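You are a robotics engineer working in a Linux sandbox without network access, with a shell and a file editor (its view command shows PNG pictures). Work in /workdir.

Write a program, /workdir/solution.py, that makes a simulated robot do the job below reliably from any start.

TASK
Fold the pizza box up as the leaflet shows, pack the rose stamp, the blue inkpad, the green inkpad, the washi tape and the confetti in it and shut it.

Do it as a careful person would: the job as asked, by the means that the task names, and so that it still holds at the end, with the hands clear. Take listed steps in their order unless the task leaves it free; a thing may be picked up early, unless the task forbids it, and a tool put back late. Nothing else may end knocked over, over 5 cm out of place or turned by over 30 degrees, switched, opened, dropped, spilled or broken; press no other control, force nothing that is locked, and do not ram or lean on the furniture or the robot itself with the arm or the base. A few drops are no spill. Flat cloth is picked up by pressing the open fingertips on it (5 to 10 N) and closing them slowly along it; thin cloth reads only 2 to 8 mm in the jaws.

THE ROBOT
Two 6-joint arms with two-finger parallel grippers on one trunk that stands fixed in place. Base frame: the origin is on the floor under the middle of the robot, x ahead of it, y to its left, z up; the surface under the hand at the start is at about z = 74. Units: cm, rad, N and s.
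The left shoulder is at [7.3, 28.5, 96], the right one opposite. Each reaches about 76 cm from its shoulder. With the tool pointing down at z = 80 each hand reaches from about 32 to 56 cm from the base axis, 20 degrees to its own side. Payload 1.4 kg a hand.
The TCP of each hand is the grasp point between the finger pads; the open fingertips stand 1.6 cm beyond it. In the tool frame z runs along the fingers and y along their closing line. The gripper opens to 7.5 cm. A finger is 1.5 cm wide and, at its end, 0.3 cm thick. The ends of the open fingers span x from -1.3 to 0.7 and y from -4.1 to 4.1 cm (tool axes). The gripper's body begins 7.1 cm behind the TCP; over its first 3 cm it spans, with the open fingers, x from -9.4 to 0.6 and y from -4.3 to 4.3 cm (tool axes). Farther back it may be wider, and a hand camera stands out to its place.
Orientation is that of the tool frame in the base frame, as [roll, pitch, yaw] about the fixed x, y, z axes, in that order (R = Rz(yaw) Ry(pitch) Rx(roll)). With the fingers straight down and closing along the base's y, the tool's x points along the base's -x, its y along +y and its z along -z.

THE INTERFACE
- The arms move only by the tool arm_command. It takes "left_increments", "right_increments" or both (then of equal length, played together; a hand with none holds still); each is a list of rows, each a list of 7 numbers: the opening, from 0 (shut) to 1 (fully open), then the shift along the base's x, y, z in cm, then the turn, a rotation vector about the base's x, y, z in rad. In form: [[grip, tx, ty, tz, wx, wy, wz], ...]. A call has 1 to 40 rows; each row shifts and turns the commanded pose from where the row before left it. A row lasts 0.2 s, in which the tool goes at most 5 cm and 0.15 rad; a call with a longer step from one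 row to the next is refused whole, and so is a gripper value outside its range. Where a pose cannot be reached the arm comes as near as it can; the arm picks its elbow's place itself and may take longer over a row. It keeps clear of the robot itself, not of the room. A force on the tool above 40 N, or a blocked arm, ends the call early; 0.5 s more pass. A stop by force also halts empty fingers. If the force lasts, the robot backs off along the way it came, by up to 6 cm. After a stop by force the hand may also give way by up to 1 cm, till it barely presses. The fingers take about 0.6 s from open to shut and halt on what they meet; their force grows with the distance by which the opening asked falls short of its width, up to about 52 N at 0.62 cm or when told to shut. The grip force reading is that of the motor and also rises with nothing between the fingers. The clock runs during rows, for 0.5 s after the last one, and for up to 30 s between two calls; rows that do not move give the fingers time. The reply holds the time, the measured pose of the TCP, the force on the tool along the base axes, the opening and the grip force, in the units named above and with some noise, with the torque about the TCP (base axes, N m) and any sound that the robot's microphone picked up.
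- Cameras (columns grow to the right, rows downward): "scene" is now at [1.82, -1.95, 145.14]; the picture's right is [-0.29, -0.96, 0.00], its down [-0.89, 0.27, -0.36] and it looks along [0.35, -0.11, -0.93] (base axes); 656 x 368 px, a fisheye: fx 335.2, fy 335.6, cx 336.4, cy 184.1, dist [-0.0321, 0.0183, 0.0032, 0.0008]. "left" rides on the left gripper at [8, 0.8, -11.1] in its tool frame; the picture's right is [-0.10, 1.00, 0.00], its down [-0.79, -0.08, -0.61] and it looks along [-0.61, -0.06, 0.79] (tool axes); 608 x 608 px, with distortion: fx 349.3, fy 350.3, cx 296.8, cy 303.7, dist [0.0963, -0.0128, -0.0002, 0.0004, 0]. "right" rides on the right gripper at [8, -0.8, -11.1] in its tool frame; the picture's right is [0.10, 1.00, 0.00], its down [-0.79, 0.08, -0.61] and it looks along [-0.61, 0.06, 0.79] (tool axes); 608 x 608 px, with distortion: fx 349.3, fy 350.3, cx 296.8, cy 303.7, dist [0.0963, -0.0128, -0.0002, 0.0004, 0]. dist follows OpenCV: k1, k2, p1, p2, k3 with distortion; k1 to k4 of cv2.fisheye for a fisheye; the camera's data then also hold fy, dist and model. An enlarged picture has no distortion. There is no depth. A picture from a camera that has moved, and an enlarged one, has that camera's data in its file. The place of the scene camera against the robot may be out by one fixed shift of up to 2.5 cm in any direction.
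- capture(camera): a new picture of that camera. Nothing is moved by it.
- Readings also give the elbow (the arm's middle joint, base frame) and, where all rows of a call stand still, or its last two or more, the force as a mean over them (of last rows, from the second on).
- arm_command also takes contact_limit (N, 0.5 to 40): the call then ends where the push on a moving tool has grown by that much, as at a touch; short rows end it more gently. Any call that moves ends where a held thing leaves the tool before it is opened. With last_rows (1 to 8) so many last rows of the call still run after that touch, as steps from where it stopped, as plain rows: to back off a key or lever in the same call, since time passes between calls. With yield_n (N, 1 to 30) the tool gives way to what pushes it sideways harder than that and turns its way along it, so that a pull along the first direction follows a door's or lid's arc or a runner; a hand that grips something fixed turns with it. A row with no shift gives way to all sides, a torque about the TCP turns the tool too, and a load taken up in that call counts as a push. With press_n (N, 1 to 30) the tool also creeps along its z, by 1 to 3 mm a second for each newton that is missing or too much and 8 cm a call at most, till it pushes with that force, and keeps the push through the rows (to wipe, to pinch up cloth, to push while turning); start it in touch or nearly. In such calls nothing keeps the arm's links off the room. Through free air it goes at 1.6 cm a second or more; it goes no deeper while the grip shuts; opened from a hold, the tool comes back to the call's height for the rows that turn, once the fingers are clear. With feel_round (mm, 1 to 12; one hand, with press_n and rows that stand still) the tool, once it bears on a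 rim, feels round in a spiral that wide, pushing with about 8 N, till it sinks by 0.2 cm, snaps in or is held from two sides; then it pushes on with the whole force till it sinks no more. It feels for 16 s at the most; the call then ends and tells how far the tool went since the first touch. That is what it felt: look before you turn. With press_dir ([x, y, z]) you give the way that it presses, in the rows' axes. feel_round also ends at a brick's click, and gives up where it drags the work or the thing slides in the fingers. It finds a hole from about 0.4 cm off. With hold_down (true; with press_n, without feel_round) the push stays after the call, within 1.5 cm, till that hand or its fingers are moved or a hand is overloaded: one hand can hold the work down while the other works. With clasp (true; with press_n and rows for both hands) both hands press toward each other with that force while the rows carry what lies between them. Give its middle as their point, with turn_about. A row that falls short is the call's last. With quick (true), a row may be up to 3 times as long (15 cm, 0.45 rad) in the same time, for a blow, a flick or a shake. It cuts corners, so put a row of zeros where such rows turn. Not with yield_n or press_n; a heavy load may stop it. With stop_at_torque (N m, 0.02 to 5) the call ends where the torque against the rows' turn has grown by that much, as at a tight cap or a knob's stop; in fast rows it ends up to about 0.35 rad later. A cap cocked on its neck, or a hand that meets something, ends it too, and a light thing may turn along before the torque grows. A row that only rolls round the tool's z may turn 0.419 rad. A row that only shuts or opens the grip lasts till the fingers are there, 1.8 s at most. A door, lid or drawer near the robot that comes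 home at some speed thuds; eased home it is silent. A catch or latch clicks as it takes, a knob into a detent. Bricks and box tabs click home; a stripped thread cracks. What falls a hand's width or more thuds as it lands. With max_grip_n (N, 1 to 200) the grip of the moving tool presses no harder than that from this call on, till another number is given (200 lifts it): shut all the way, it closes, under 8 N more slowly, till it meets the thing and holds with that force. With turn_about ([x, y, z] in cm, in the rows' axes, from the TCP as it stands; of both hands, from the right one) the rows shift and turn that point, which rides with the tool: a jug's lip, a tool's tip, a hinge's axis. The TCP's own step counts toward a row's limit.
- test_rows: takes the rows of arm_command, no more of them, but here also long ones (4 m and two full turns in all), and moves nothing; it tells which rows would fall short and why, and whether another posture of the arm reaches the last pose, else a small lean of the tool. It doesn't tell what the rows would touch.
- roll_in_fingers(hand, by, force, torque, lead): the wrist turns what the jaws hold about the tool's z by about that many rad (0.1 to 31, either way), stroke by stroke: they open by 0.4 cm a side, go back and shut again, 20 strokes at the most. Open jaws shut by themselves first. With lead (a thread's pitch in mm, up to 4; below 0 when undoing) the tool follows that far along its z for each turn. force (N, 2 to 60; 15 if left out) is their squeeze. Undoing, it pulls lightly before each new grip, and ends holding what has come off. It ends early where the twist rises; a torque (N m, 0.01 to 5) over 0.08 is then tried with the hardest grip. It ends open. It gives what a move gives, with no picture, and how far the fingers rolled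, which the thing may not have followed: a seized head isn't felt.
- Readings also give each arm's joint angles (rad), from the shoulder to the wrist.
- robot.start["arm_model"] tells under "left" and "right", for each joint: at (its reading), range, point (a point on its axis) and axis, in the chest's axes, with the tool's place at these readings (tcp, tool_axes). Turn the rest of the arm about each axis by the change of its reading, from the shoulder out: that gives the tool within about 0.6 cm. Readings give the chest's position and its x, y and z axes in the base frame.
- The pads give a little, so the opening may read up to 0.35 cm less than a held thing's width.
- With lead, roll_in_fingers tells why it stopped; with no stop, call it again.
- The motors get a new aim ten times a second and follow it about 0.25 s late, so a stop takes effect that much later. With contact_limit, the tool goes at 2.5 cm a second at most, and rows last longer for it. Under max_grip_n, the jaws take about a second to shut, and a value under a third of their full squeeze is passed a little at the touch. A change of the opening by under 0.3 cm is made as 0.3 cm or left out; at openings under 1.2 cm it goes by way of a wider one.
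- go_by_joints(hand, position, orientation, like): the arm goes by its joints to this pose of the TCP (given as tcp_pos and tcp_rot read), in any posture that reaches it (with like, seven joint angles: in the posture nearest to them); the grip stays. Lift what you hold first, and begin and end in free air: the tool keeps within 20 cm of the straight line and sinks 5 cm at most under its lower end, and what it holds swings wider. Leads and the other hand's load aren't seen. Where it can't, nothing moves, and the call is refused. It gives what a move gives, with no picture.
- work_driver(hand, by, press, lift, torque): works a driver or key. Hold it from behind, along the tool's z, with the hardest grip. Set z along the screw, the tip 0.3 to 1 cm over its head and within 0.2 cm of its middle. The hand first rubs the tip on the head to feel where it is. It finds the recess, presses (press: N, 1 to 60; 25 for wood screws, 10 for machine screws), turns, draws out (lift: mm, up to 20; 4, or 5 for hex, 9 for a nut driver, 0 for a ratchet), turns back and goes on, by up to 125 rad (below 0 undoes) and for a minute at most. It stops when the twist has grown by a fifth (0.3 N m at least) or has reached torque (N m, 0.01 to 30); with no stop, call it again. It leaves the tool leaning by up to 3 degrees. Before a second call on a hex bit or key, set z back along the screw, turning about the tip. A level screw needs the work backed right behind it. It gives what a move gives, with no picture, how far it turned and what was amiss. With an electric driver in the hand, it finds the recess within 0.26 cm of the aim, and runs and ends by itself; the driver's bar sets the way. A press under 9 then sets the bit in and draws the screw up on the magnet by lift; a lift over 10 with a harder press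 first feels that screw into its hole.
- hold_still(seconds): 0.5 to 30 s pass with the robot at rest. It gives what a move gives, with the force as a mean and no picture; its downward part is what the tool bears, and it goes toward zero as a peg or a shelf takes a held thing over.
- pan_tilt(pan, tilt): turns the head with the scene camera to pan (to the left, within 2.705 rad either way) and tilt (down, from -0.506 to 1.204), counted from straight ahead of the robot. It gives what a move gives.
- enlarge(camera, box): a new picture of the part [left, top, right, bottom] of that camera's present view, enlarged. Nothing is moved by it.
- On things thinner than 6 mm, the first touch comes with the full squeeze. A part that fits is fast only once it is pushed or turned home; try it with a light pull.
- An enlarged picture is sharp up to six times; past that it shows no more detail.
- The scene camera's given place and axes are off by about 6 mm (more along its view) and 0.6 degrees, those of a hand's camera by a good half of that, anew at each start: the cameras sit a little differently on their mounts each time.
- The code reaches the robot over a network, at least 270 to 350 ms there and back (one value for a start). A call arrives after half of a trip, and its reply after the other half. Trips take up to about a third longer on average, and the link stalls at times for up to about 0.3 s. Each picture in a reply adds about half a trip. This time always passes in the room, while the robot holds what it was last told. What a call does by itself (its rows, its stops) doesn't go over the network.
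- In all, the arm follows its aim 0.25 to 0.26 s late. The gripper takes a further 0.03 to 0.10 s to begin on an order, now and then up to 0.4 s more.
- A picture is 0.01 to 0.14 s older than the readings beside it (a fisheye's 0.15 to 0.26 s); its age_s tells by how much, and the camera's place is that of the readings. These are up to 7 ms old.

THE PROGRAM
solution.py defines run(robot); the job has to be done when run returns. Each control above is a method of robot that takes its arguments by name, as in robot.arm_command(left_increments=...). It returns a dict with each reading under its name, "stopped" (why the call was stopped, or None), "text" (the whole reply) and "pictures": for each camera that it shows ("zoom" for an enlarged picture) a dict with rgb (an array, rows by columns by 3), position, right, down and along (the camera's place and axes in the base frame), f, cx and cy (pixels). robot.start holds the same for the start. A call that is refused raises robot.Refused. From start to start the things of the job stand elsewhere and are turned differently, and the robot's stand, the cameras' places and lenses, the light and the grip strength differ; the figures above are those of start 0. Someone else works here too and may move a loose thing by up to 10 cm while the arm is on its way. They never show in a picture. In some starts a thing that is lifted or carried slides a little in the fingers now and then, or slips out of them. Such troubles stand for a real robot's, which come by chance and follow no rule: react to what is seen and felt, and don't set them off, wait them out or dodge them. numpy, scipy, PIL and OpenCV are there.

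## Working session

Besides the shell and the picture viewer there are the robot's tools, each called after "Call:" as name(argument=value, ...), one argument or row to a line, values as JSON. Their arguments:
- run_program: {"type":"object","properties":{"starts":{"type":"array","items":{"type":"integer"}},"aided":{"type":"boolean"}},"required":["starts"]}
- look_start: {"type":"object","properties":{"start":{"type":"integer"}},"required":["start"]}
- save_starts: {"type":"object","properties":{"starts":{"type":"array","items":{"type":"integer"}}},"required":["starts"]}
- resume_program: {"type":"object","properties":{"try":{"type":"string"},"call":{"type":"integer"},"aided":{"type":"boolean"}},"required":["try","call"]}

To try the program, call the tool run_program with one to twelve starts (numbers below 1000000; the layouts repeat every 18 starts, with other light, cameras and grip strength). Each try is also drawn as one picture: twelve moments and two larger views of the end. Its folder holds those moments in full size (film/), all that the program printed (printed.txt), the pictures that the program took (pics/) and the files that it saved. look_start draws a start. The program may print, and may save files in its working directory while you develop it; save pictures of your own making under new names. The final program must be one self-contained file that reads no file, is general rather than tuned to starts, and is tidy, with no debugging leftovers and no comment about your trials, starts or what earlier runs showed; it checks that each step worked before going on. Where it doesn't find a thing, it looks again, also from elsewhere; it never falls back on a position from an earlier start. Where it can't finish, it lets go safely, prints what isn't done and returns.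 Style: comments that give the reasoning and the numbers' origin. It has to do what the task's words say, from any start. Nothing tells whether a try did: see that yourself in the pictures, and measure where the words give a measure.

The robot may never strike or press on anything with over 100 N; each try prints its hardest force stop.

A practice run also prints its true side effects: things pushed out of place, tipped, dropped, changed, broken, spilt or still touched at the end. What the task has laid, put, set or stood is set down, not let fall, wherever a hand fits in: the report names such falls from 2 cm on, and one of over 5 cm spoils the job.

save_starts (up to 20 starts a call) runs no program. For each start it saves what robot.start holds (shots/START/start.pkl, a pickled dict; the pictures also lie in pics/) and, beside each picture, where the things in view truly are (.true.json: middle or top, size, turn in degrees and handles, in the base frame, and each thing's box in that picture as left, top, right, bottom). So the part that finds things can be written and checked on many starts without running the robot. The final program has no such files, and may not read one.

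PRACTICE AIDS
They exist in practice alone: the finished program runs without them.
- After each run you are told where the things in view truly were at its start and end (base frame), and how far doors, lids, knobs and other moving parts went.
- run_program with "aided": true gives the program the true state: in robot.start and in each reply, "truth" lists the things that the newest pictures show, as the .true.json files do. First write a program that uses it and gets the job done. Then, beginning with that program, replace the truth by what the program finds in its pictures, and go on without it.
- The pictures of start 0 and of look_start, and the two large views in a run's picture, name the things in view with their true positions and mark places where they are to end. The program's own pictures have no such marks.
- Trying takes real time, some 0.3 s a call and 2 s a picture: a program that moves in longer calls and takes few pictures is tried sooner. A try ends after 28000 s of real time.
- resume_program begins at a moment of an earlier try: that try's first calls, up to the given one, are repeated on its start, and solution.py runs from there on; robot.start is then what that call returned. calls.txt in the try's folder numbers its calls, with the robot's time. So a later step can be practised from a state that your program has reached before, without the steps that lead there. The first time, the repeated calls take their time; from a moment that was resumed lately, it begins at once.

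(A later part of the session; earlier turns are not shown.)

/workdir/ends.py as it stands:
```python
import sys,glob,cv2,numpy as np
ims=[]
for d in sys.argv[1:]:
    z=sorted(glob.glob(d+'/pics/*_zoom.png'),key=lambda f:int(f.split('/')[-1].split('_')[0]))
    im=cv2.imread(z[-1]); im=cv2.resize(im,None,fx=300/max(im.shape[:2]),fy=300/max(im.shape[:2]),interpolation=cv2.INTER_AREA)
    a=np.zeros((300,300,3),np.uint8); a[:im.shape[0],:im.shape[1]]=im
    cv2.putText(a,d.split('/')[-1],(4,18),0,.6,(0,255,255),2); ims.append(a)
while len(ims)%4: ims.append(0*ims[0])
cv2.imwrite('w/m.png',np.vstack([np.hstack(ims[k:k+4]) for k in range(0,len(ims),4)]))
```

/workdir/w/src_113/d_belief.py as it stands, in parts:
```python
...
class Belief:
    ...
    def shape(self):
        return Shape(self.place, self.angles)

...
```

Call:
run_program(
  starts=[144,145,147,148,149,150,152,153,154,155,164,169],
  aided=false,
)

```text
start 144: the program ran to its end; ended at 1263 s after 659 calls; force stops 0; side effects: none; picture: runs/113_start144/film.png
truly, at the start (base frame, cm): pizza box middle [31.7, 3.2, 74.1], turned -16.0 degrees; rose stamp middle [39.5, -20.6, 75.4], turned -85.0 degrees; pizza box inside top [31.8, 3.3, 74.2], turned -16.0 degrees; blue inkpad middle [46.7, -20.4, 75.3], turned -94.0 degrees; green inkpad middle [46.7, -27.6, 75.3], turned -86.0 degrees; washi tape middle [39.5, -27.7, 75.3], turned -90.0 degrees; confetti middle [32.3, -24.0, 75.4], turned -90.0 degrees; pizza box front wall middle [29.0, -6.1, 74.1], turned to -0.0 degrees (shut 90.0, open 0.0); pizza box wall top middle [28.2, -8.8, 74.1], turned to -0.0 degrees (shut 90.0, open 0.0); pizza box left front ear middle [18.8, -3.1, 74.1], turned to -0.0 degrees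 (shut 90.0, open 0.0); pizza box inner wall middle [27.5, -11.5, 74.1], turned to -0.0 degrees (shut 90.0, open 0.0); pizza box left side middle [21.4, 6.2, 74.1], turned to -0.0 degrees (shut 90.0, open 0.0); pizza box right front ear middle [39.3, -9.1, 74.1], turned to -0.0 degrees (shut 90.0, open 0.0); pizza box right side middle [42.0, 0.2, 74.1], turned to -0.0 degrees (shut 90.0, open 0.0); pizza box back wall middle [34.4, 12.5, 74.1], turned to -0.0 degrees (shut 90.0, open 0.0); pizza box left back ear middle [24.1, 15.4, 74.1], turned to 0.0 degrees (shut 90.0, open 0.0)
truly, at the end (base frame, cm): pizza box middle [38.3, 4.5, 74.1], turned 0.0 degrees; folded cream t-shirt middle [51.2, -55.5, 77.1], turned -89.0 degrees; folded cream t-shirt middle [51.5, -55.0, 75.0], turned -91.0 degrees; gift goods tray middle [39.6, -24.2, 74.6], turned -90.0 degrees
truly, parts that move: pizza box front wall turns from 90 (shut) to 0 (open) degrees: -0 at the start, -3.7 to 90.5 on the way, 89.5 at the end; pizza box wall top turns from 90 (shut) to 0 (open) degrees: -0 at the start, -0.3 to 96.8 on the way, 83.8 at the end; pizza box left front ear turns from 90 (shut) to 0 (open) degrees: -0 at the start, -10.5 to 167.4 on the way, 89.6 at the end; pizza box inner wall turns from 90 (shut) to 0 (open) degrees: -0 at the start, -0 to 108.7 on the way, 95.4 at the end; pizza box left side turns from 90 (shut) to 0 (open) degrees: -0 at the start, -0 to 141.1 on the way, 89.4 at the end; pizza box right front ear turns from 90 (shut) to 0 (open) degrees: -0 at the start, -7.7 to 166.1 on the way, 89.6 at the end; pizza box right side turns from 90 (shut) to 0 (open) degrees: -0 at the start, -0 to 139.8 on the way, 89 at the end; pizza box back wall turns from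 90 (shut) to 0 (open) degrees: -0 at the start, -1 to 90.5 on the way, 88.7 at the end
the box is folded, packed and shut

start 145: the program ran to its end; ended at 1498 s after 747 calls; force stops 5, the hardest at 40 N; side effects: none; picture: runs/113_start145/film.png
truly, at the start (base frame, cm): pizza box middle [47.9, 20.4, 74.1], turned -9.0 degrees; rose stamp middle [43.2, -22.5, 75.4], turned 89.0 degrees; pizza box inside top [47.9, 20.5, 74.2], turned -9.0 degrees; blue inkpad middle [36.1, -21.9, 75.3], turned 80.0 degrees; green inkpad middle [36.8, -14.7, 75.3], turned 87.0 degrees; washi tape middle [44.0, -15.4, 75.3], turned 84.0 degrees; confetti middle [50.8, -19.9, 75.4], turned 84.0 degrees; pizza box left front ear middle [35.8, 12.5, 74.1], turned to -0.0 degrees (shut 90.0, open 0.0); gift goods tray middle [43.6, -19.1, 74.6], turned 84.0 degrees; pizza box inner wall middle [45.4, 5.3, 74.1], turned to -0.0 degrees (shut 90.0, open 0.0); pizza box wall top middle [45.9, 8.0, 74.1], turned to -0.0 degrees (shut 90.0, open 0.0); pizza box front wall middle [46.3, 10.9, 74.1], turned to -0.0 degrees (shut 90.0, open 0.0); pizza box left side middle [37.3, 22.1, 74.1], turned to -0.0 degrees (shut 90.0, open 0.0); pizza box right front ear middle [56.9, 9.1, 74.1], turned to -0.0 degrees (shut 90.0, open 0.0); pizza box left back ear middle [38.8, 31.6, 74.1], turned to 0.0 degrees (shut 90.0, open 0.0); pizza box back wall middle [49.4, 29.9, 74.1], turned to -0.0 degrees (shut 90.0, open 0.0)
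truly, at the end (base frame, cm): pizza box middle [38.8, 3.9, 74.1], turned -2.0 degrees; folded cream t-shirt middle [61.2, -45.5, 77.1], turned -89.0 degrees; gift goods tray middle [43.7, -19.1, 74.6], turned 84.0 degrees
truly, parts that move: pizza box left front ear turns from 90 (shut) to 0 (open) degrees: -0 at the start, -7.1 to 167.2 on the way, 89.6 at the end; pizza box inner wall turns from 90 (shut) to 0 (open) degrees: -0 at the start, -0.1 to 109.4 on the way, 95.1 at the end; pizza box wall top turns from 90 (shut) to 0 (open) degrees: -0 at the start, -0.4 to 98.4 on the way, 84 at the end; pizza box front wall turns from 90 (shut) to 0 (open) degrees: -0 at the start, -1.9 to 90.5 on the way, 89.5 at the end; pizza box left side turns from 90 (shut) to 0 (open) degrees: -0 at the start, -0 to 139.4 on the way, 89.5 at the end; pizza box right front ear turns from 90 (shut) to 0 (open) degrees: -0 at the start, -9 to 164.4 on the way, 89.6 at the end; pizza box left back ear turns from 90 (shut) to 0 (open) degrees: 0 at the start, -7.1 to 167.6 on the way, 89.5 at the end; pizza box back wall turns from 90 (shut) to 0 (open) degrees: -0 at the start, -1.1 to 90.5 on the way, 87.6 at the end
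trying again: stopped in row 8 (left hand): the force on the tool passed its limit at 40 N (the readings are from after the stop); the commanded pose is now the measured one
trying again: stopped in row 8 (left hand): the force on the tool passed its limit at 40 N (the readings are from after the stop); the commanded pose is now the measured one
trying again: stopped in row 8 (left hand): the force on the tool passed its limit at 40 N (the readings are from after the stop); the commanded pose is now the measured one
trying again: stopped in row 8 (left hand): the force on the tool passed its limit at 40 N (the readings are from after the stop); the commanded pose is now the measured one
trying again: stopped in row 8 (left hand): the force on the tool passed its limit at 40 N (the readings are from after the stop); the commanded pose is now the measured one
trying again: the confetti is no longer where it was
the box is folded, packed and shut

start 147: the program ran to its end; ended at 1234 s after 654 calls; force stops 0; side effects: none; picture: runs/113_start147/film.png
truly, at the start (base frame, cm): pizza box middle [44.4, 13.5, 74.1], turned 3.0 degrees; rose stamp middle [38.9, -25.3, 75.4], turned 50.0 degrees; blue inkpad middle [33.7, -20.4, 75.3], turned 42.0 degrees; green inkpad middle [38.7, -15.3, 75.3], turned 49.0 degrees; washi tape middle [43.9, -20.3, 75.3], turned 45.0 degrees; confetti middle [46.4, -28.0, 75.4], turned 45.0 degrees; gift goods tray middle [41.3, -22.9, 74.6], turned 45.0 degrees; pizza box left front ear middle [34.3, 3.2, 74.1], turned to -0.0 degrees (shut 90.0, open 0.0); pizza box left side middle [33.7, 12.8, 74.1], turned to -0.0 degrees (shut 90.0, open 0.0); pizza box front wall middle [45.0, 3.8, 74.1], turned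 to -0.0 degrees (shut 90.0, open 0.0); pizza box left back ear middle [33.1, 22.4, 74.1], turned to 0.0 degrees (shut 90.0, open 0.0); pizza box wall top middle [45.1, 1.0, 74.1], turned to -0.0 degrees (shut 90.0, open 0.0); pizza box inner wall middle [45.3, -1.8, 74.1], turned to -0.0 degrees (shut 90.0, open 0.0); pizza box back wall middle [43.8, 23.1, 74.1], turned to -0.0 degrees (shut 90.0, open 0.0); pizza box left lid wing middle [33.6, 32.0, 74.1], turned to 0.0 degrees (shut 90.0, open 0.0); pizza box right front ear middle [55.6, 4.4, 74.1], turned to -0.0 degrees (shut 90.0, open 0.0)
truly, at the end (base frame, cm): pizza box middle [37.1, 4.2, 74.1], turned 0.0 degrees; folded cream t-shirt middle [56.2, -50.5, 77.1], turned -89.0 degrees; folded cream t-shirt middle [56.5, -50.1, 75.0], turned -91.0 degrees; gift goods tray middle [41.3, -22.9, 74.6], turned 45.0 degrees
truly, parts that move: pizza box left front ear turns from 90 (shut) to 0 (open) degrees: -0 at the start, -9.4 to 166.5 on the way, 89.6 at the end; pizza box left side turns from 90 (shut) to 0 (open) degrees: -0 at the start, -0 to 140.5 on the way, 89.3 at the end; pizza box front wall turns from 90 (shut) to 0 (open) degrees: -0 at the start, -2.8 to 90.5 on the way, 89.5 at the end; pizza box left back ear turns from 90 (shut) to 0 (open) degrees: 0 at the start, -9.4 to 168.4 on the way, 89.4 at the end; pizza box wall top turns from 90 (shut) to 0 (open) degrees: -0 at the start, -0.3 to 97.3 on the way, 83.8 at the end; pizza box inner wall turns from 90 (shut) to 0 (open) degrees: -0 at the start, -0 to 109.3 on the way, 95.3 at the end; pizza box back wall turns from 90 (shut) to 0 (open) degrees: -0 at the start, -1.2 to 90.5 on the way, 87.6 at the end; pizza box left lid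 wing turns from 90 (shut) to 0 (open) degrees: 0 at the start, 0 to 164 on the way, 89.3 at the end
the box is folded, packed and shut

start 148: the program ran to its end; ended at 1357 s after 685 calls; force stops 1, the hardest at 40 N; side effects: none; picture: runs/113_start148/film.png
truly, at the start (base frame, cm): pizza box middle [36.7, 21.1, 74.1], turned 8.0 degrees; rose stamp middle [39.5, -5.6, 75.4], turned -85.0 degrees; pizza box inside top [36.6, 21.2, 74.2], turned 8.0 degrees; blue inkpad middle [46.7, -5.4, 75.3], turned -94.0 degrees; green inkpad middle [46.7, -12.6, 75.3], turned -86.0 degrees; washi tape middle [39.5, -12.7, 75.3], turned -90.0 degrees; confetti middle [32.3, -9.0, 75.4], turned -90.0 degrees; gift goods tray middle [39.5, -9.0, 74.6], turned -90.0 degrees; pizza box left front ear middle [27.5, 10.0, 74.1], turned to -0.0 degrees (shut 90.0, open 0.0); pizza box front wall middle [38.0, 11.5, 74.1], turned to -0.0 degrees (shut 90.0, open 0.0); pizza box wall top middle [38.4, 8.7, 74.1], turned to -0.0 degrees (shut 90.0, open 0.0); pizza box inner wall middle [38.8, 5.9, 74.1], turned to -0.0 degrees (shut 90.0, open 0.0); pizza box left side middle [26.1, 19.6, 74.1], turned to -0.0 degrees (shut 90.0, open 0.0); pizza box right front ear middle [48.6, 13.0, 74.1], turned to -0.0 degrees (shut 90.0, open 0.0); pizza box right side middle [47.3, 22.6, 74.1], turned to -0.0 degrees (shut 90.0, open 0.0); pizza box left back ear middle [24.7, 29.0, 74.1], turned to 0.0 degrees (shut 90.0, open 0.0)
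truly, at the end (base frame, cm): pizza box middle [37.4, 4.9, 74.1], turned 1.0 degrees; rose stamp middle [37.0, 8.1, 75.2], turned -180.0 degrees; pizza box inside top [37.4, 5.0, 74.2], turned 1.0 degrees; blue inkpad middle [32.8, 7.5, 75.2], turned -179.0 degrees; green inkpad middle [32.8, 2.5, 75.2], turned -179.0 degrees; washi tape middle [38.2, 2.4, 75.1], turned -26.0 degrees; confetti middle [42.2, 6.6, 75.2], turned 4.0 degrees; folded cream t-shirt middle [51.2, -40.5, 77.1], turned -89.0 degrees; folded cream t-shirt middle [51.5, -40.1, 75.0], turned -91.0 degrees; pizza box left back ear middle [32.0, 11.6, 76.7], turned to 89.6 degrees (shut 90.0, open 0.0)
truly, parts that move: pizza box left front ear turns from 90 (shut) to 0 (open) degrees: -0 at the start, -6.8 to 167.4 on the way, 89.6 at the end; pizza box front wall turns from 90 (shut) to 0 (open) degrees: -0 at the start, -3 to 90.5 on the way, 89.5 at the end; pizza box wall top turns from 90 (shut) to 0 (open) degrees: -0 at the start, -0.3 to 98.5 on the way, 84.7 at the end; pizza box inner wall turns from 90 (shut) to 0 (open) degrees: -0 at the start, -0.1 to 103.4 on the way, 94.5 at the end; pizza box left side turns from 90 (shut) to 0 (open) degrees: -0 at the start, -0 to 139.3 on the way, 89.4 at the end; pizza box right front ear turns from 90 (shut) to 0 (open) degrees: -0 at the start, -9.9 to 164 on the way, 89.6 at the end; pizza box right side turns from 90 (shut) to 0 (open) degrees: -0 at the start, -0 to 141.8 on the way, 89.3 at the end; pizza box left back ear turns from 90 (shut) to 0 (open) degrees: 0 at the start, -6.8 to 168.2 on the way, 89.6 at the end
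trying again: stopped in row 8 (left hand): the force on the tool passed its limit at 40 N (the readings are from after the stop); the commanded pose is now the measured one
trying again: the jaws missed the washi tape
the box is folded, packed and shut

start 149: the program ran to its end; ended at 1246 s after 651 calls; force stops 0; side effects: none; picture: runs/113_start149/film.png
truly, at the start (base frame, cm): pizza box middle [37.0, 19.5, 74.1], turned 3.0 degrees; rose stamp middle [45.7, -8.8, 75.4], turned -82.0 degrees; pizza box inside top [37.0, 19.7, 74.2], turned 3.0 degrees; blue inkpad middle [52.9, -8.3, 75.3], turned -91.0 degrees; green inkpad middle [53.2, -15.5, 75.3], turned -84.0 degrees; washi tape middle [46.0, -15.9, 75.3], turned -87.0 degrees; confetti middle [38.7, -12.6, 75.4], turned -87.0 degrees; pizza box left front ear middle [26.8, 9.2, 74.1], turned to -0.0 degrees (shut 90.0, open 0.0); pizza box front wall middle [37.5, 9.9, 74.1], turned to -0.0 degrees (shut 90.0, open 0.0); pizza box wall top middle [37.7, 7.0, 74.1], turned to -0.0 degrees (shut 90.0, open 0.0); pizza box inner wall middle [37.8, 4.2, 74.1], turned to -0.0 degrees (shut 90.0, open 0.0); pizza box left side middle [26.3, 18.9, 74.1], turned to -0.0 degrees (shut 90.0, open 0.0); pizza box right front ear middle [48.2, 10.4, 74.1], turned to -0.0 degrees (shut 90.0, open 0.0); pizza box right side middle [47.7, 20.1, 74.1], turned to -0.0 degrees (shut 90.0, open 0.0); pizza box left back ear middle [25.8, 28.5, 74.1], turned to 0.0 degrees (shut 90.0, open 0.0); pizza box back wall middle [36.4, 29.1, 74.1], turned to -0.0 degrees (shut 90.0, open 0.0)
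truly, at the end (base frame, cm): pizza box middle [38.4, 4.3, 74.1], turned -3.0 degrees; blue inkpad middle [33.9, 7.1, 75.2], turned -4.0 degrees; folded cream t-shirt middle [56.2, -40.5, 77.1], turned -89.0 degrees; folded cream t-shirt middle [56.5, -40.1, 75.0], turned -91.0 degrees
truly, parts that move: pizza box left front ear turns from 90 (shut) to 0 (open) degrees: -0 at the start, -8.1 to 167.1 on the way, 89.6 at the end; pizza box front wall turns from 90 (shut) to 0 (open) degrees: -0 at the start, -2.7 to 90.5 on the way, 89.5 at the end; pizza box wall top turns from 90 (shut) to 0 (open) degrees: -0 at the start, -0.4 to 98.3 on the way, 84.1 at the end; pizza box inner wall turns from 90 (shut) to 0 (open) degrees: -0 at the start, -0 to 109 on the way, 95.1 at the end; pizza box left side turns from 90 (shut) to 0 (open) degrees: -0 at the start, -0 to 139.9 on the way, 90 at the end; pizza box right front ear turns from 90 (shut) to 0 (open) degrees: -0 at the start, -6.4 to 164.2 on the way, 89.6 at the end; pizza box right side turns from 90 (shut) to 0 (open) degrees: -0 at the start, -0 to 139.1 on the way, 89.7 at the end; pizza box left back ear turns from 90 (shut) to 0 (open) degrees: 0 at the start, -8.1 to 168.2 on the way, 89.5 at the end
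trying again: the green inkpad is no longer where it was
the box is folded, packed and shut

start 150: the program ran to its end; ended at 1587 s after 814 calls; force stops 2, the hardest at 40 N; side effects: none; picture: runs/113_start150/film.png
truly, at the start (base frame, cm): pizza box middle [38.0, 16.1, 74.1], turned 6.0 degrees; rose stamp middle [31.5, -21.0, 75.4], turned -8.0 degrees; pizza box inside top [38.0, 16.2, 74.2], turned 6.0 degrees; blue inkpad middle [32.9, -14.0, 75.3], turned -16.0 degrees; green inkpad middle [39.9, -15.6, 75.3], turned -9.0 degrees; washi tape middle [38.4, -22.6, 75.3], turned -13.0 degrees; confetti middle [33.2, -28.8, 75.4], turned -13.0 degrees; gift goods tray middle [34.8, -21.8, 74.6], turned -13.0 degrees; pizza box left front ear middle [28.4, 5.3, 74.1], turned to -0.0 degrees (shut 90.0, open 0.0); pizza box wall top middle [39.3, 3.6, 74.1], turned to -0.0 degrees (shut 90.0, open 0.0); pizza box inner wall middle [39.6, 0.8, 74.1], turned to -0.0 degrees (shut 90.0, open 0.0); pizza box left side middle [27.3, 15.0, 74.1], turned to -0.0 degrees (shut 90.0, open 0.0); pizza box front wall middle [39.0, 6.5, 74.1], turned to -0.0 degrees (shut 90.0, open 0.0); pizza box left back ear middle [26.4, 24.5, 74.1], turned to 0.0 degrees (shut 90.0, open 0.0); pizza box right front ear middle [49.6, 7.5, 74.1], turned to -0.0 degrees (shut 90.0, open 0.0); pizza box back wall middle [37.0, 25.7, 74.1], turned to -0.0 degrees (shut 90.0, open 0.0)
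truly, at the end (base frame, cm): pizza box middle [36.9, 3.4, 74.1], turned -3.0 degrees; folded cream t-shirt middle [51.2, -50.5, 77.1], turned -89.0 degrees; folded cream t-shirt middle [51.5, -50.1, 75.0], turned -91.0 degrees; gift goods tray middle [34.8, -21.8, 74.6], turned -13.0 degrees
truly, parts that move: pizza box left front ear turns from 90 (shut) to 0 (open) degrees: -0 at the start, -8.2 to 168.1 on the way, 89.6 at the end; pizza box wall top turns from 90 (shut) to 0 (open) degrees: -0 at the start, -0.3 to 97.6 on the way, 83.8 at the end; pizza box inner wall turns from 90 (shut) to 0 (open) degrees: -0 at the start, -0 to 110.4 on the way, 95.4 at the end; pizza box left side turns from 90 (shut) to 0 (open) degrees: -0 at the start, -0 to 139.9 on the way, 89.2 at the end; pizza box front wall turns from 90 (shut) to 0 (open) degrees: -0 at the start, -2.7 to 90.5 on the way, 89.5 at the end; pizza box left back ear turns from 90 (shut) to 0 (open) degrees: 0 at the start, -8.2 to 166 on the way, 89.6 at the end; pizza box right front ear turns from 90 (shut) to 0 (open) degrees: -0 at the start, -8 to 165.7 on the way, 89.6 at the end; pizza box back wall turns from 90 (shut) to 0 (open) degrees: -0 at the start, -1.2 to 90.5 on the way, 89.9 at the end
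trying again: the jaws missed the card
trying again: the jaws missed the card
trying again: stopped in row 3 (left hand): the force on the tool passed its limit at 40 N (the readings are from after the stop); the commanded pose is now the measured one
trying again: stopped in row 6 (right hand): the force on the tool passed its limit at 40 N (the readings are from after the stop); the commanded pose is now the measured one
trying again: stopped in row 4 (right hand): the arm was blocked (hand on something outside); the commanded pose is now the measured one
trying again: the green inkpad is no longer where it was
the box is folded, packed and shut

start 152: the program ran to its end; ended at 1295 s after 652 calls; force stops 0; side effects: none; picture: runs/113_start152/film.png
truly, at the start (base frame, cm): pizza box middle [46.4, 29.1, 74.1], turned 5.0 degrees; rose stamp middle [46.9, -9.3, 75.4], turned -179.0 degrees; pizza box inside top [46.4, 29.2, 74.2], turned 5.0 degrees; blue inkpad middle [46.6, -16.5, 75.3], turned 173.0 degrees; green inkpad middle [39.4, -16.1, 75.3], turned 180.0 degrees; washi tape middle [39.8, -8.9, 75.3], turned 176.0 degrees; confetti middle [43.9, -1.9, 75.4], turned 176.0 degrees; pizza box left front ear middle [36.6, 18.5, 74.1], turned to -0.0 degrees (shut 90.0, open 0.0); pizza box left side middle [35.8, 28.2, 74.1], turned to -0.0 degrees (shut 90.0, open 0.0); gift goods tray middle [43.5, -9.1, 74.6], turned 176.0 degrees; pizza box front wall middle [47.3, 19.5, 74.1], turned to -0.0 degrees (shut 90.0, open 0.0); pizza box wall top middle [47.5, 16.6, 74.1], turned to -0.0 degrees (shut 90.0, open 0.0); pizza box inner wall middle [47.8, 13.8, 74.1], turned to -0.0 degrees (shut 90.0, open 0.0); pizza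 box left back ear middle [35.0, 37.7, 74.1], turned to 0.0 degrees (shut 90.0, open 0.0); pizza box back wall middle [45.6, 38.7, 74.1], turned to -0.0 degrees (shut 90.0, open 0.0); pizza box right front ear middle [57.9, 20.4, 74.1], turned to -0.0 degrees (shut 90.0, open 0.0)
truly, at the end (base frame, cm): pizza box middle [40.3, 12.9, 74.1], turned 2.0 degrees; rose stamp middle [39.7, 16.7, 75.2], turned -178.0 degrees; pizza box inside top [40.3, 13.0, 74.2], turned 2.0 degrees; blue inkpad middle [35.7, 11.4, 75.2], turned -178.0 degrees; green inkpad middle [39.5, 10.7, 75.2], turned 93.0 degrees; washi tape middle [43.2, 11.5, 75.1], turned -31.0 degrees; confetti middle [44.7, 16.8, 75.2], turned -153.0 degrees; pizza box left back ear middle [34.8, 19.5, 76.7], turned to 89.5 degrees (shut 90.0, open 0.0); pizza box back wall middle [40.1, 20.0, 76.7], turned to 87.6 degrees (shut 90.0, open 0.0); pizza box right back ear middle [45.4, 19.8, 76.7], turned to 89.6 degrees (shut 90.0, open 0.0); pizza box left lid wing middle [32.6, 12.9, 77.3], turned to 91.4 degrees (shut 90.0, open 0.0); pizza box lid middle [40.3, 13.5, 79.2], turned to 92.7 degrees (shut 90.0, open 0.0); pizza box left side middle [32.2, 12.6, 76.7], turned to 89.3 degrees (shut 90.0, open 0.0); folded cream t-shirt middle [61.2, -35.5, 77.1], turned -89.0 degrees
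truly, parts that move: pizza box left front ear turns from 90 (shut) to 0 (open) degrees: -0 at the start, -4.9 to 166.6 on the way, 89.6 at the end; pizza box left side turns from 90 (shut) to 0 (open) degrees: -0 at the start, -0 to 138.3 on the way, 89.3 at the end; pizza box front wall turns from 90 (shut) to 0 (open) degrees: -0 at the start, -2 to 90.5 on the way, 89.5 at the end; pizza box wall top turns from 90 (shut) to 0 (open) degrees: -0 at the start, -0.3 to 98.4 on the way, 83.9 at the end; pizza box inner wall turns from 90 (shut) to 0 (open) degrees: -0 at the start, -0 to 107.9 on the way, 95.2 at the end; pizza box left back ear turns from 90 (shut) to 0 (open) degrees: 0 at the start, -4.9 to 167.6 on the way, 89.5 at the end; pizza box back wall turns from 90 (shut) to 0 (open) degrees: -0 at the start, -1.1 to 90.5 on the way, 87.6 at the end; pizza box right front ear turns from 90 (shut) to 0 (open) degrees: -0 at the start, -9.9 to 164.8 on the way, 89.6 at the end
the box is folded, packed and shut

start 153: the program ran to its end; ended at 1671 s after 813 calls; force stops 4, the hardest at 40 N; side effects: none; picture: runs/113_start153/film.png
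truly, at the start (base frame, cm): pizza box middle [39.2, 20.8, 74.1], turned -5.0 degrees; rose stamp middle [40.3, -10.1, 75.4], turned 1.0 degrees; pizza box inside top [39.2, 20.9, 74.2], turned -5.0 degrees; blue inkpad middle [40.6, -2.9, 75.3], turned -7.0 degrees; green inkpad middle [47.7, -3.3, 75.3], turned 0.0 degrees; washi tape middle [47.4, -10.5, 75.3], turned -4.0 degrees; confetti middle [43.2, -17.5, 75.4], turned -4.0 degrees; pizza box left front ear middle [27.8, 12.0, 74.1], turned to -0.0 degrees (shut 90.0, open 0.0); pizza box front wall middle [38.4, 11.1, 74.1], turned to -0.0 degrees (shut 90.0, open 0.0); pizza box left side middle [28.5, 21.6, 74.1], turned to -0.0 degrees (shut 90.0, open 0.0); pizza box wall top middle [38.2, 8.3, 74.1], turned to -0.0 degrees (shut 90.0, open 0.0); pizza box inner wall middle [38.0, 5.5, 74.1], turned to -0.0 degrees (shut 90.0, open 0.0); gift goods tray middle [43.7, -10.3, 74.6], turned -4.0 degrees; pizza box left back ear middle [29.3, 31.2, 74.1], turned to 0.0 degrees (shut 90.0, open 0.0); pizza box right front ear middle [49.1, 10.2, 74.1], turned to -0.0 degrees (shut 90.0, open 0.0); pizza box back wall middle [40.0, 30.4, 74.1], turned to -0.0 degrees (shut 90.0, open 0.0)
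truly, at the end (base frame, cm): pizza box middle [39.4, 9.3, 74.1], turned -4.0 degrees; rose stamp middle [39.1, 13.1, 75.2], turned -94.0 degrees; pizza box inside top [39.4, 9.5, 74.2], turned -4.0 degrees; blue inkpad middle [34.3, 12.4, 75.2], turned -4.0 degrees; green inkpad middle [34.5, 7.3, 75.2], turned -94.0 degrees; washi tape middle [40.0, 7.1, 75.1], turned 55.0 degrees; pizza box left back ear middle [34.6, 16.5, 76.7], turned to 89.5 degrees (shut 90.0, open 0.0); folded cream t-shirt middle [56.2, -40.5, 77.1], turned -89.0 degrees; pizza box back wall middle [39.9, 16.5, 76.7], turned to 87.6 degrees (shut 90.0, open 0.0); folded cream t-shirt middle [56.5, -40.1, 75.0], turned -91.0 degrees; pizza box right back ear middle [45.2, 15.8, 76.7], turned to 89.5 degrees (shut 90.0, open 0.0); pizza box left lid wing middle [31.8, 10.2, 77.3], turned to 90.4 degrees (shut 90.0, open 0.0)
truly, parts that move: pizza box left front ear turns from 90 (shut) to 0 (open) degrees: -0 at the start, -5.3 to 166 on the way, 89.6 at the end; pizza box front wall turns from 90 (shut) to 0 (open) degrees: -0 at the start, -2.5 to 90.5 on the way, 89.5 at the end; pizza box left side turns from 90 (shut) to 0 (open) degrees: -0 at the start, -0 to 138.5 on the way, 89.8 at the end; pizza box wall top turns from 90 (shut) to 0 (open) degrees: -0 at the start, -0.4 to 98.3 on the way, 84.1 at the end; pizza box inner wall turns from 90 (shut) to 0 (open) degrees: -0 at the start, -0.1 to 107.6 on the way, 95.1 at the end; pizza box left back ear turns from 90 (shut) to 0 (open) degrees: 0 at the start, -5.3 to 166.6 on the way, 89.5 at the end; pizza box right front ear turns from 90 (shut) to 0 (open) degrees: -0 at the start, -9.2 to 163.6 on the way, 89.6 at the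 end; pizza box back wall turns from 90 (shut) to 0 (open) degrees: -0 at the start, -0.6 to 90.5 on the way, 87.6 at the end
trying again: stopped in row 8 (left hand): the force on the tool passed its limit at 40 N (the readings are from after the stop); the commanded pose is now the measured one
trying again: stopped in row 8 (left hand): the force on the tool passed its limit at 40 N (the readings are from after the stop); the commanded pose is now the measured one
trying again: stopped in row 8 (left hand): the force on the tool passed its limit at 40 N (the readings are from after the stop); the commanded pose is now the measured one
trying again: stopped in row 8 (left hand): the force on the tool passed its limit at 40 N (the readings are from after the stop); the commanded pose is now the measured one
the box is folded, packed and shut

start 154: the program ran to its end; ended at 1368 s after 673 calls; force stops 0; side effects: none; picture: runs/113_start154/film.png
truly, at the start (base frame, cm): pizza box middle [42.7, 29.2, 74.1], turned 10.0 degrees; rose stamp middle [39.7, -5.4, 75.4], turned 89.0 degrees; pizza box inside top [42.7, 29.4, 74.2], turned 10.0 degrees; blue inkpad middle [32.5, -4.9, 75.3], turned 81.0 degrees; green inkpad middle [33.2, 2.2, 75.3], turned 88.0 degrees; washi tape middle [40.4, 1.6, 75.3], turned 84.0 degrees; confetti middle [47.2, -2.8, 75.4], turned 84.0 degrees; pizza box left front ear middle [34.0, 17.7, 74.1], turned to -0.0 degrees (shut 90.0, open 0.0); pizza box left side middle [32.2, 27.3, 74.1], turned to -0.0 degrees (shut 90.0, open 0.0); pizza box front wall middle [44.5, 19.7, 74.1], turned to -0.0 degrees (shut 90.0, open 0.0); pizza box wall top middle [45.0, 16.9, 74.1], turned to -0.0 degrees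 (shut 90.0, open 0.0); pizza box inner wall middle [45.5, 14.1, 74.1], turned to -0.0 degrees (shut 90.0, open 0.0); gift goods tray middle [40.0, -2.1, 74.6], turned 84.0 degrees; pizza box left back ear middle [30.5, 36.7, 74.1], turned to 0.0 degrees (shut 90.0, open 0.0); pizza box back wall middle [41.0, 38.7, 74.1], turned to -0.0 degrees (shut 90.0, open 0.0); pizza box right front ear middle [55.0, 21.6, 74.1], turned to -0.0 degrees (shut 90.0, open 0.0)
truly, at the end (base frame, cm): pizza box middle [38.5, 13.7, 74.1], turned -1.0 degrees; rose stamp middle [38.4, 17.1, 75.2], turned 88.0 degrees; pizza box inside top [38.5, 13.8, 74.2], turned -1.0 degrees; blue inkpad middle [33.8, 16.3, 75.2], turned 179.0 degrees; green inkpad middle [33.5, 11.5, 75.2], turned 179.0 degrees; washi tape middle [39.0, 10.9, 75.1], turned -67.0 degrees; confetti middle [42.5, 14.8, 75.2], turned 113.0 degrees; pizza box left back ear middle [33.3, 20.6, 76.7], turned to 89.6 degrees (shut 90.0, open 0.0); pizza box back wall middle [38.7, 20.8, 76.7], turned to 87.7 degrees (shut 90.0, open 0.0); folded cream t-shirt middle [56.2, -35.5, 77.1], turned -89.0 degrees; pizza box right back ear middle [44.0, 20.3, 76.7], turned to 89.5 degrees (shut 90.0, open 0.0); folded cream t-shirt middle [56.5, -35.0, 75.0], turned -91.0 degrees; pizza box left lid wing middle [30.8, 14.2, 77.2], turned to 91.3 degrees (shut 90.0, open 0.0); pizza box left side middle [30.3, 13.9, 76.7], turned to 89.4 degrees (shut 90.0, open 0.0); pizza box lid middle [38.5, 14.3, 79.1], turned to 93.5 degrees (shut 90.0, open 0.0)
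truly, parts that move: pizza box left front ear turns from 90 (shut) to 0 (open) degrees: -0 at the start, -9.8 to 167.1 on the way, 89.6 at the end; pizza box left side turns from 90 (shut) to 0 (open) degrees: -0 at the start, -0 to 140.7 on the way, 89.4 at the end; pizza box front wall turns from 90 (shut) to 0 (open) degrees: -0 at the start, -1.2 to 90.5 on the way, 89.5 at the end; pizza box wall top turns from 90 (shut) to 0 (open) degrees: -0 at the start, -0.3 to 97.1 on the way, 83.9 at the end; pizza box inner wall turns from 90 (shut) to 0 (open) degrees: -0 at the start, -0.1 to 107.7 on the way, 95.2 at the end; pizza box left back ear turns from 90 (shut) to 0 (open) degrees: 0 at the start, -9.7 to 167.5 on the way, 89.6 at the end; pizza box back wall turns from 90 (shut) to 0 (open) degrees: -0 at the start, -1.3 to 90.5 on the way, 87.7 at the end; pizza box right front ear turns from 90 (shut) to 0 (open) degrees: -0 at the start, -6.3 to 166 on the way, 89.6 at the end
trying again: the finger missed the front wall's top
the box is folded, packed and shut

start 155: the program ran to its end; ended at 1349 s after 698 calls; force stops 1, the hardest at 40 N; side effects: none; picture: runs/113_start155/film.png
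truly, at the start (base frame, cm): pizza box middle [33.0, 9.3, 74.1], turned -5.0 degrees; rose stamp middle [34.0, -28.1, 75.4], turned 88.0 degrees; pizza box inside top [33.0, 9.4, 74.2], turned -5.0 degrees; blue inkpad middle [26.8, -27.4, 75.3], turned 79.0 degrees; green inkpad middle [27.7, -20.3, 75.3], turned 86.0 degrees; washi tape middle [34.9, -21.1, 75.3], turned 83.0 degrees; confetti middle [41.6, -25.7, 75.4], turned 83.0 degrees; pizza box wall top middle [31.8, -3.2, 74.1], turned to -0.0 degrees (shut 90.0, open 0.0); pizza box front wall middle [32.1, -0.4, 74.1], turned to -0.0 degrees (shut 90.0, open 0.0); pizza box inner wall middle [31.5, -6.0, 74.1], turned to -0.0 degrees (shut 90.0, open 0.0); pizza box left front ear middle [21.4, 0.6, 74.1], turned to -0.0 degrees (shut 90.0, open 0.0); gift goods tray middle [34.4, -24.8, 74.6], turned 83.0 degrees; pizza box left side middle [22.3, 10.3, 74.1], turned to -0.0 degrees (shut 90.0, open 0.0); pizza box right front ear middle [42.7, -1.4, 74.1], turned to -0.0 degrees (shut 90.0, open 0.0); pizza box right side middle [43.6, 8.2, 74.1], turned to -0.0 degrees (shut 90.0, open 0.0); pizza box back wall middle [33.9, 18.9, 74.1], turned to -0.0 degrees (shut 90.0, open 0.0)
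truly, at the end (base frame, cm): pizza box middle [38.3, 1.9, 74.1], turned 0.0 degrees; folded cream t-shirt middle [51.2, -50.5, 77.1], turned -89.0 degrees; folded cream t-shirt middle [51.5, -50.1, 75.0], turned -91.0 degrees; gift goods tray middle [34.4, -24.8, 74.6], turned 83.0 degrees
truly, parts that move: pizza box wall top turns from 90 (shut) to 0 (open) degrees: -0 at the start, -0.1 to 98 on the way, 84.2 at the end; pizza box front wall turns from 90 (shut) to 0 (open) degrees: -0 at the start, -4.1 to 90.5 on the way, 89.5 at the end; pizza box inner wall turns from 90 (shut) to 0 (open) degrees: -0 at the start, -0.1 to 110.5 on the way, 95 at the end; pizza box left front ear turns from 90 (shut) to 0 (open) degrees: -0 at the start, -12.8 to 166.6 on the way, 89.6 at the end; pizza box left side turns from 90 (shut) to 0 (open) degrees: -0 at the start, -0 to 142.1 on the way, 89.7 at the end; pizza box right front ear turns from 90 (shut) to 0 (open) degrees: -0 at the start, -10.1 to 165.2 on the way, 89.6 at the end; pizza box right side turns from 90 (shut) to 0 (open) degrees: -0 at the start, -0 to 140.9 on the way, 89.3 at the end; pizza box back wall turns from 90 (shut) to 0 (open) degrees: -0 at the start, -1.6 to 90.5 on the way, 89.9 at the end
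trying again: stopped in row 7 (right hand): the force on the tool passed its limit at 40 N (the readings are from after the stop); the commanded pose is now the measured one
the box is folded, packed and shut

start 164: the program ran to its end; ended at 1312 s after 689 calls; force stops 0; side effects: none; picture: runs/113_start164/film.png
truly, at the start (base frame, cm): pizza box middle [45.4, 16.0, 74.1], turned 22.0 degrees; rose stamp middle [49.9, -10.6, 75.4], turned -85.0 degrees; pizza box inside top [45.4, 16.2, 74.2], turned 22.0 degrees; blue inkpad middle [57.1, -10.4, 75.3], turned -94.0 degrees; green inkpad middle [57.1, -17.6, 75.3], turned -87.0 degrees; washi tape middle [49.9, -17.7, 75.3], turned -90.0 degrees; confetti middle [42.7, -13.9, 75.4], turned -90.0 degrees; pizza box left side middle [35.5, 12.0, 74.1], turned to -0.0 degrees (shut 90.0, open 0.0); pizza box left back ear middle [31.9, 20.9, 74.1], turned to 0.0 degrees (shut 90.0, open 0.0); pizza box left front ear middle [39.2, 3.0, 74.1], turned to -0.0 degrees (shut 90.0, open 0.0); gift goods tray middle [49.9, -14.0, 74.6], turned -90.0 degrees; pizza box back wall middle [41.8, 25.0, 74.1], turned to -0.0 degrees (shut 90.0, open 0.0); pizza box left lid wing middle [29.2, 30.1, 74.1], turned to 0.0 degrees (shut 90.0, open 0.0); pizza box front wall middle [49.1, 7.1, 74.1], turned to -0.0 degrees (shut 90.0, open 0.0); pizza box wall top middle [50.1, 4.4, 74.1], turned to -0.0 degrees (shut 90.0, open 0.0); pizza box lid middle [38.3, 33.5, 74.1], turned to 0.0 degrees (shut 90.0, open 0.0)
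truly, at the end (base frame, cm): pizza box middle [38.1, 5.2, 74.1], turned -1.0 degrees; blue inkpad middle [33.0, 7.8, 75.2], turned -1.0 degrees; folded cream t-shirt middle [61.2, -45.5, 77.1], turned -89.0 degrees; folded cream t-shirt middle [61.5, -45.1, 75.0], turned -91.0 degrees
truly, parts that move: pizza box left side turns from 90 (shut) to 0 (open) degrees: -0 at the start, -0 to 141 on the way, 89.6 at the end; pizza box left back ear turns from 90 (shut) to 0 (open) degrees: 0 at the start, -10.4 to 167.9 on the way, 89.5 at the end; pizza box left front ear turns from 90 (shut) to 0 (open) degrees: -0 at the start, -10.5 to 167 on the way, 89.6 at the end; pizza box back wall turns from 90 (shut) to 0 (open) degrees: -0 at the start, -1.3 to 90.5 on the way, 87.7 at the end; pizza box left lid wing turns from 90 (shut) to 0 (open) degrees: 0 at the start, 0 to 162.2 on the way, 88 at the end; pizza box front wall turns from 90 (shut) to 0 (open) degrees: -0 at the start, -3 to 90.5 on the way, 89.5 at the end; pizza box wall top turns from 90 (shut) to 0 (open) degrees: -0 at the start, -0.3 to 98.4 on the way, 83.9 at the end; pizza box lid turns from 90 (shut) to 0 (open) degrees: 0 at the start, -0.7 to 94.5 on the way, 94.5 at the end
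trying again: the right hand met no surface where it should have
the box is folded, packed and shut

start 169: the program ran to its end; ended at 1422 s after 727 calls; force stops 3, the hardest at 40 N; side effects: none; picture: runs/113_start169/film.png
truly, at the start (base frame, cm): pizza box middle [46.5, 17.4, 74.1], turned 5.0 degrees; rose stamp middle [54.4, -11.2, 75.4], turned -120.0 degrees; pizza box inside top [46.5, 17.5, 74.2], turned 5.0 degrees; blue inkpad middle [60.4, -15.2, 75.3], turned -129.0 degrees; green inkpad middle [56.2, -21.1, 75.3], turned -122.0 degrees; washi tape middle [50.3, -17.0, 75.3], turned -125.0 degrees; confetti middle [46.5, -9.8, 75.4], turned -125.0 degrees; pizza box left front ear middle [36.7, 6.8, 74.1], turned to -0.0 degrees (shut 90.0, open 0.0); pizza box left side middle [35.8, 16.4, 74.1], turned to -0.0 degrees (shut 90.0, open 0.0); pizza box left back ear middle [35.0, 26.0, 74.1], turned to 0.0 degrees (shut 90.0, open 0.0); pizza box front wall middle [47.4, 7.8, 74.1], turned to -0.0 degrees (shut 90.0, open 0.0); pizza box wall top middle [47.6, 4.9, 74.1], turned to -0.0 degrees (shut 90.0, open 0.0); pizza box inner wall middle [47.9, 2.1, 74.1], turned to -0.0 degrees (shut 90.0, open 0.0); pizza box back wall middle [45.6, 27.0, 74.1], turned to -0.0 degrees (shut 90.0, open 0.0); pizza box left lid wing middle [35.1, 35.6, 74.1], turned to 0.0 degrees (shut 90.0, open 0.0); pizza box right front ear middle [58.0, 8.7, 74.1], turned to -0.0 degrees (shut 90.0, open 0.0)
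truly, at the end (base frame, cm): pizza box middle [37.5, 3.2, 74.1], turned -4.0 degrees; rose stamp middle [38.1, 5.9, 75.2], turned -94.0 degrees; confetti middle [42.4, 2.6, 75.2], turned -157.0 degrees
truly, parts that move: pizza box left front ear turns from 90 (shut) to 0 (open) degrees: -0 at the start, -9.6 to 164.2 on the way, 89.6 at the end; pizza box left side turns from 90 (shut) to 0 (open) degrees: -0 at the start, -0 to 140.7 on the way, 89.9 at the end; pizza box left back ear turns from 90 (shut) to 0 (open) degrees: 0 at the start, -9.6 to 167.2 on the way, 89.5 at the end; pizza box front wall turns from 90 (shut) to 0 (open) degrees: -0 at the start, -5.5 to 90.5 on the way, 89.5 at the end; pizza box wall top turns from 90 (shut) to 0 (open) degrees: -0 at the start, -0.3 to 98.2 on the way, 86.6 at the end; pizza box inner wall turns from 90 (shut) to 0 (open) degrees: -0 at the start, -0.1 to 108.9 on the way, 92.6 at the end; pizza box back wall turns from 90 (shut) to 0 (open) degrees: -0 at the start, -1.1 to 90.5 on the way, 87.7 at the end; pizza box left lid wing turns from 90 (shut) to 0 (open) degrees: 0 at the start, 0 to 164.2 on the way, 89.9 at the end
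trying again: stopped in row 8 (left hand): the force on the tool passed its limit at 40 N (the readings are from after the stop); the commanded pose is now the measured one
trying again: stopped in row 8 (left hand): the force on the tool passed its limit at 40 N (the readings are from after the stop); the commanded pose is now the measured one
trying again: stopped in row 8 (left hand): the force on the tool passed its limit at 40 N (the readings are from after the stop); the commanded pose is now the measured one
trying again: a pose is out of reach
the box is folded, packed and shut
```

```bash
cd /workdir; python ends.py runs/113_start*; cp w/m.png w/ends113.png; cat > packed.py <<'EOF'
import sys,glob,cv2,numpy as np
# the close picture after the last overview that is followed by a hand's picture (the last stock-taking)
num=lambda f:int(f.split('/')[-1].split('_')[0])
ims=[]
for d in sys.argv[1:]:
    fs=sorted(glob.glob(d+'/pics/*.png'),key=num)
    ks=[k for k,f in enumerate(fs) if 'scene' in f and any('right' in g for g in fs[k:])]
    f=fs[ks[-1]+1]
    im=cv2.imread(f); im=cv2.resize(im,None,fx=390/max(im.shape[:2]),fy=390/max(im.shape[:2]),interpolation=cv2.INTER_AREA)
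    a=np.zeros((390,390,3),np.uint8); a[:im.shape[0],:im.shape[1]]=im
    cv2.putText(a,d.split('/')[-1]+' '+str(num(f)),(4,18),0,.6,(0,255,255),2); ims.append(a)
while len(ims)%4: ims.append(0*ims[0])
cv2.imwrite('w/m.png',np.vstack([np.hstack(ims[k:k+4]) for k in range(0,len(ims),4)]))
EOF
python packed.py runs/113_start*
```

```text
(no output)
```

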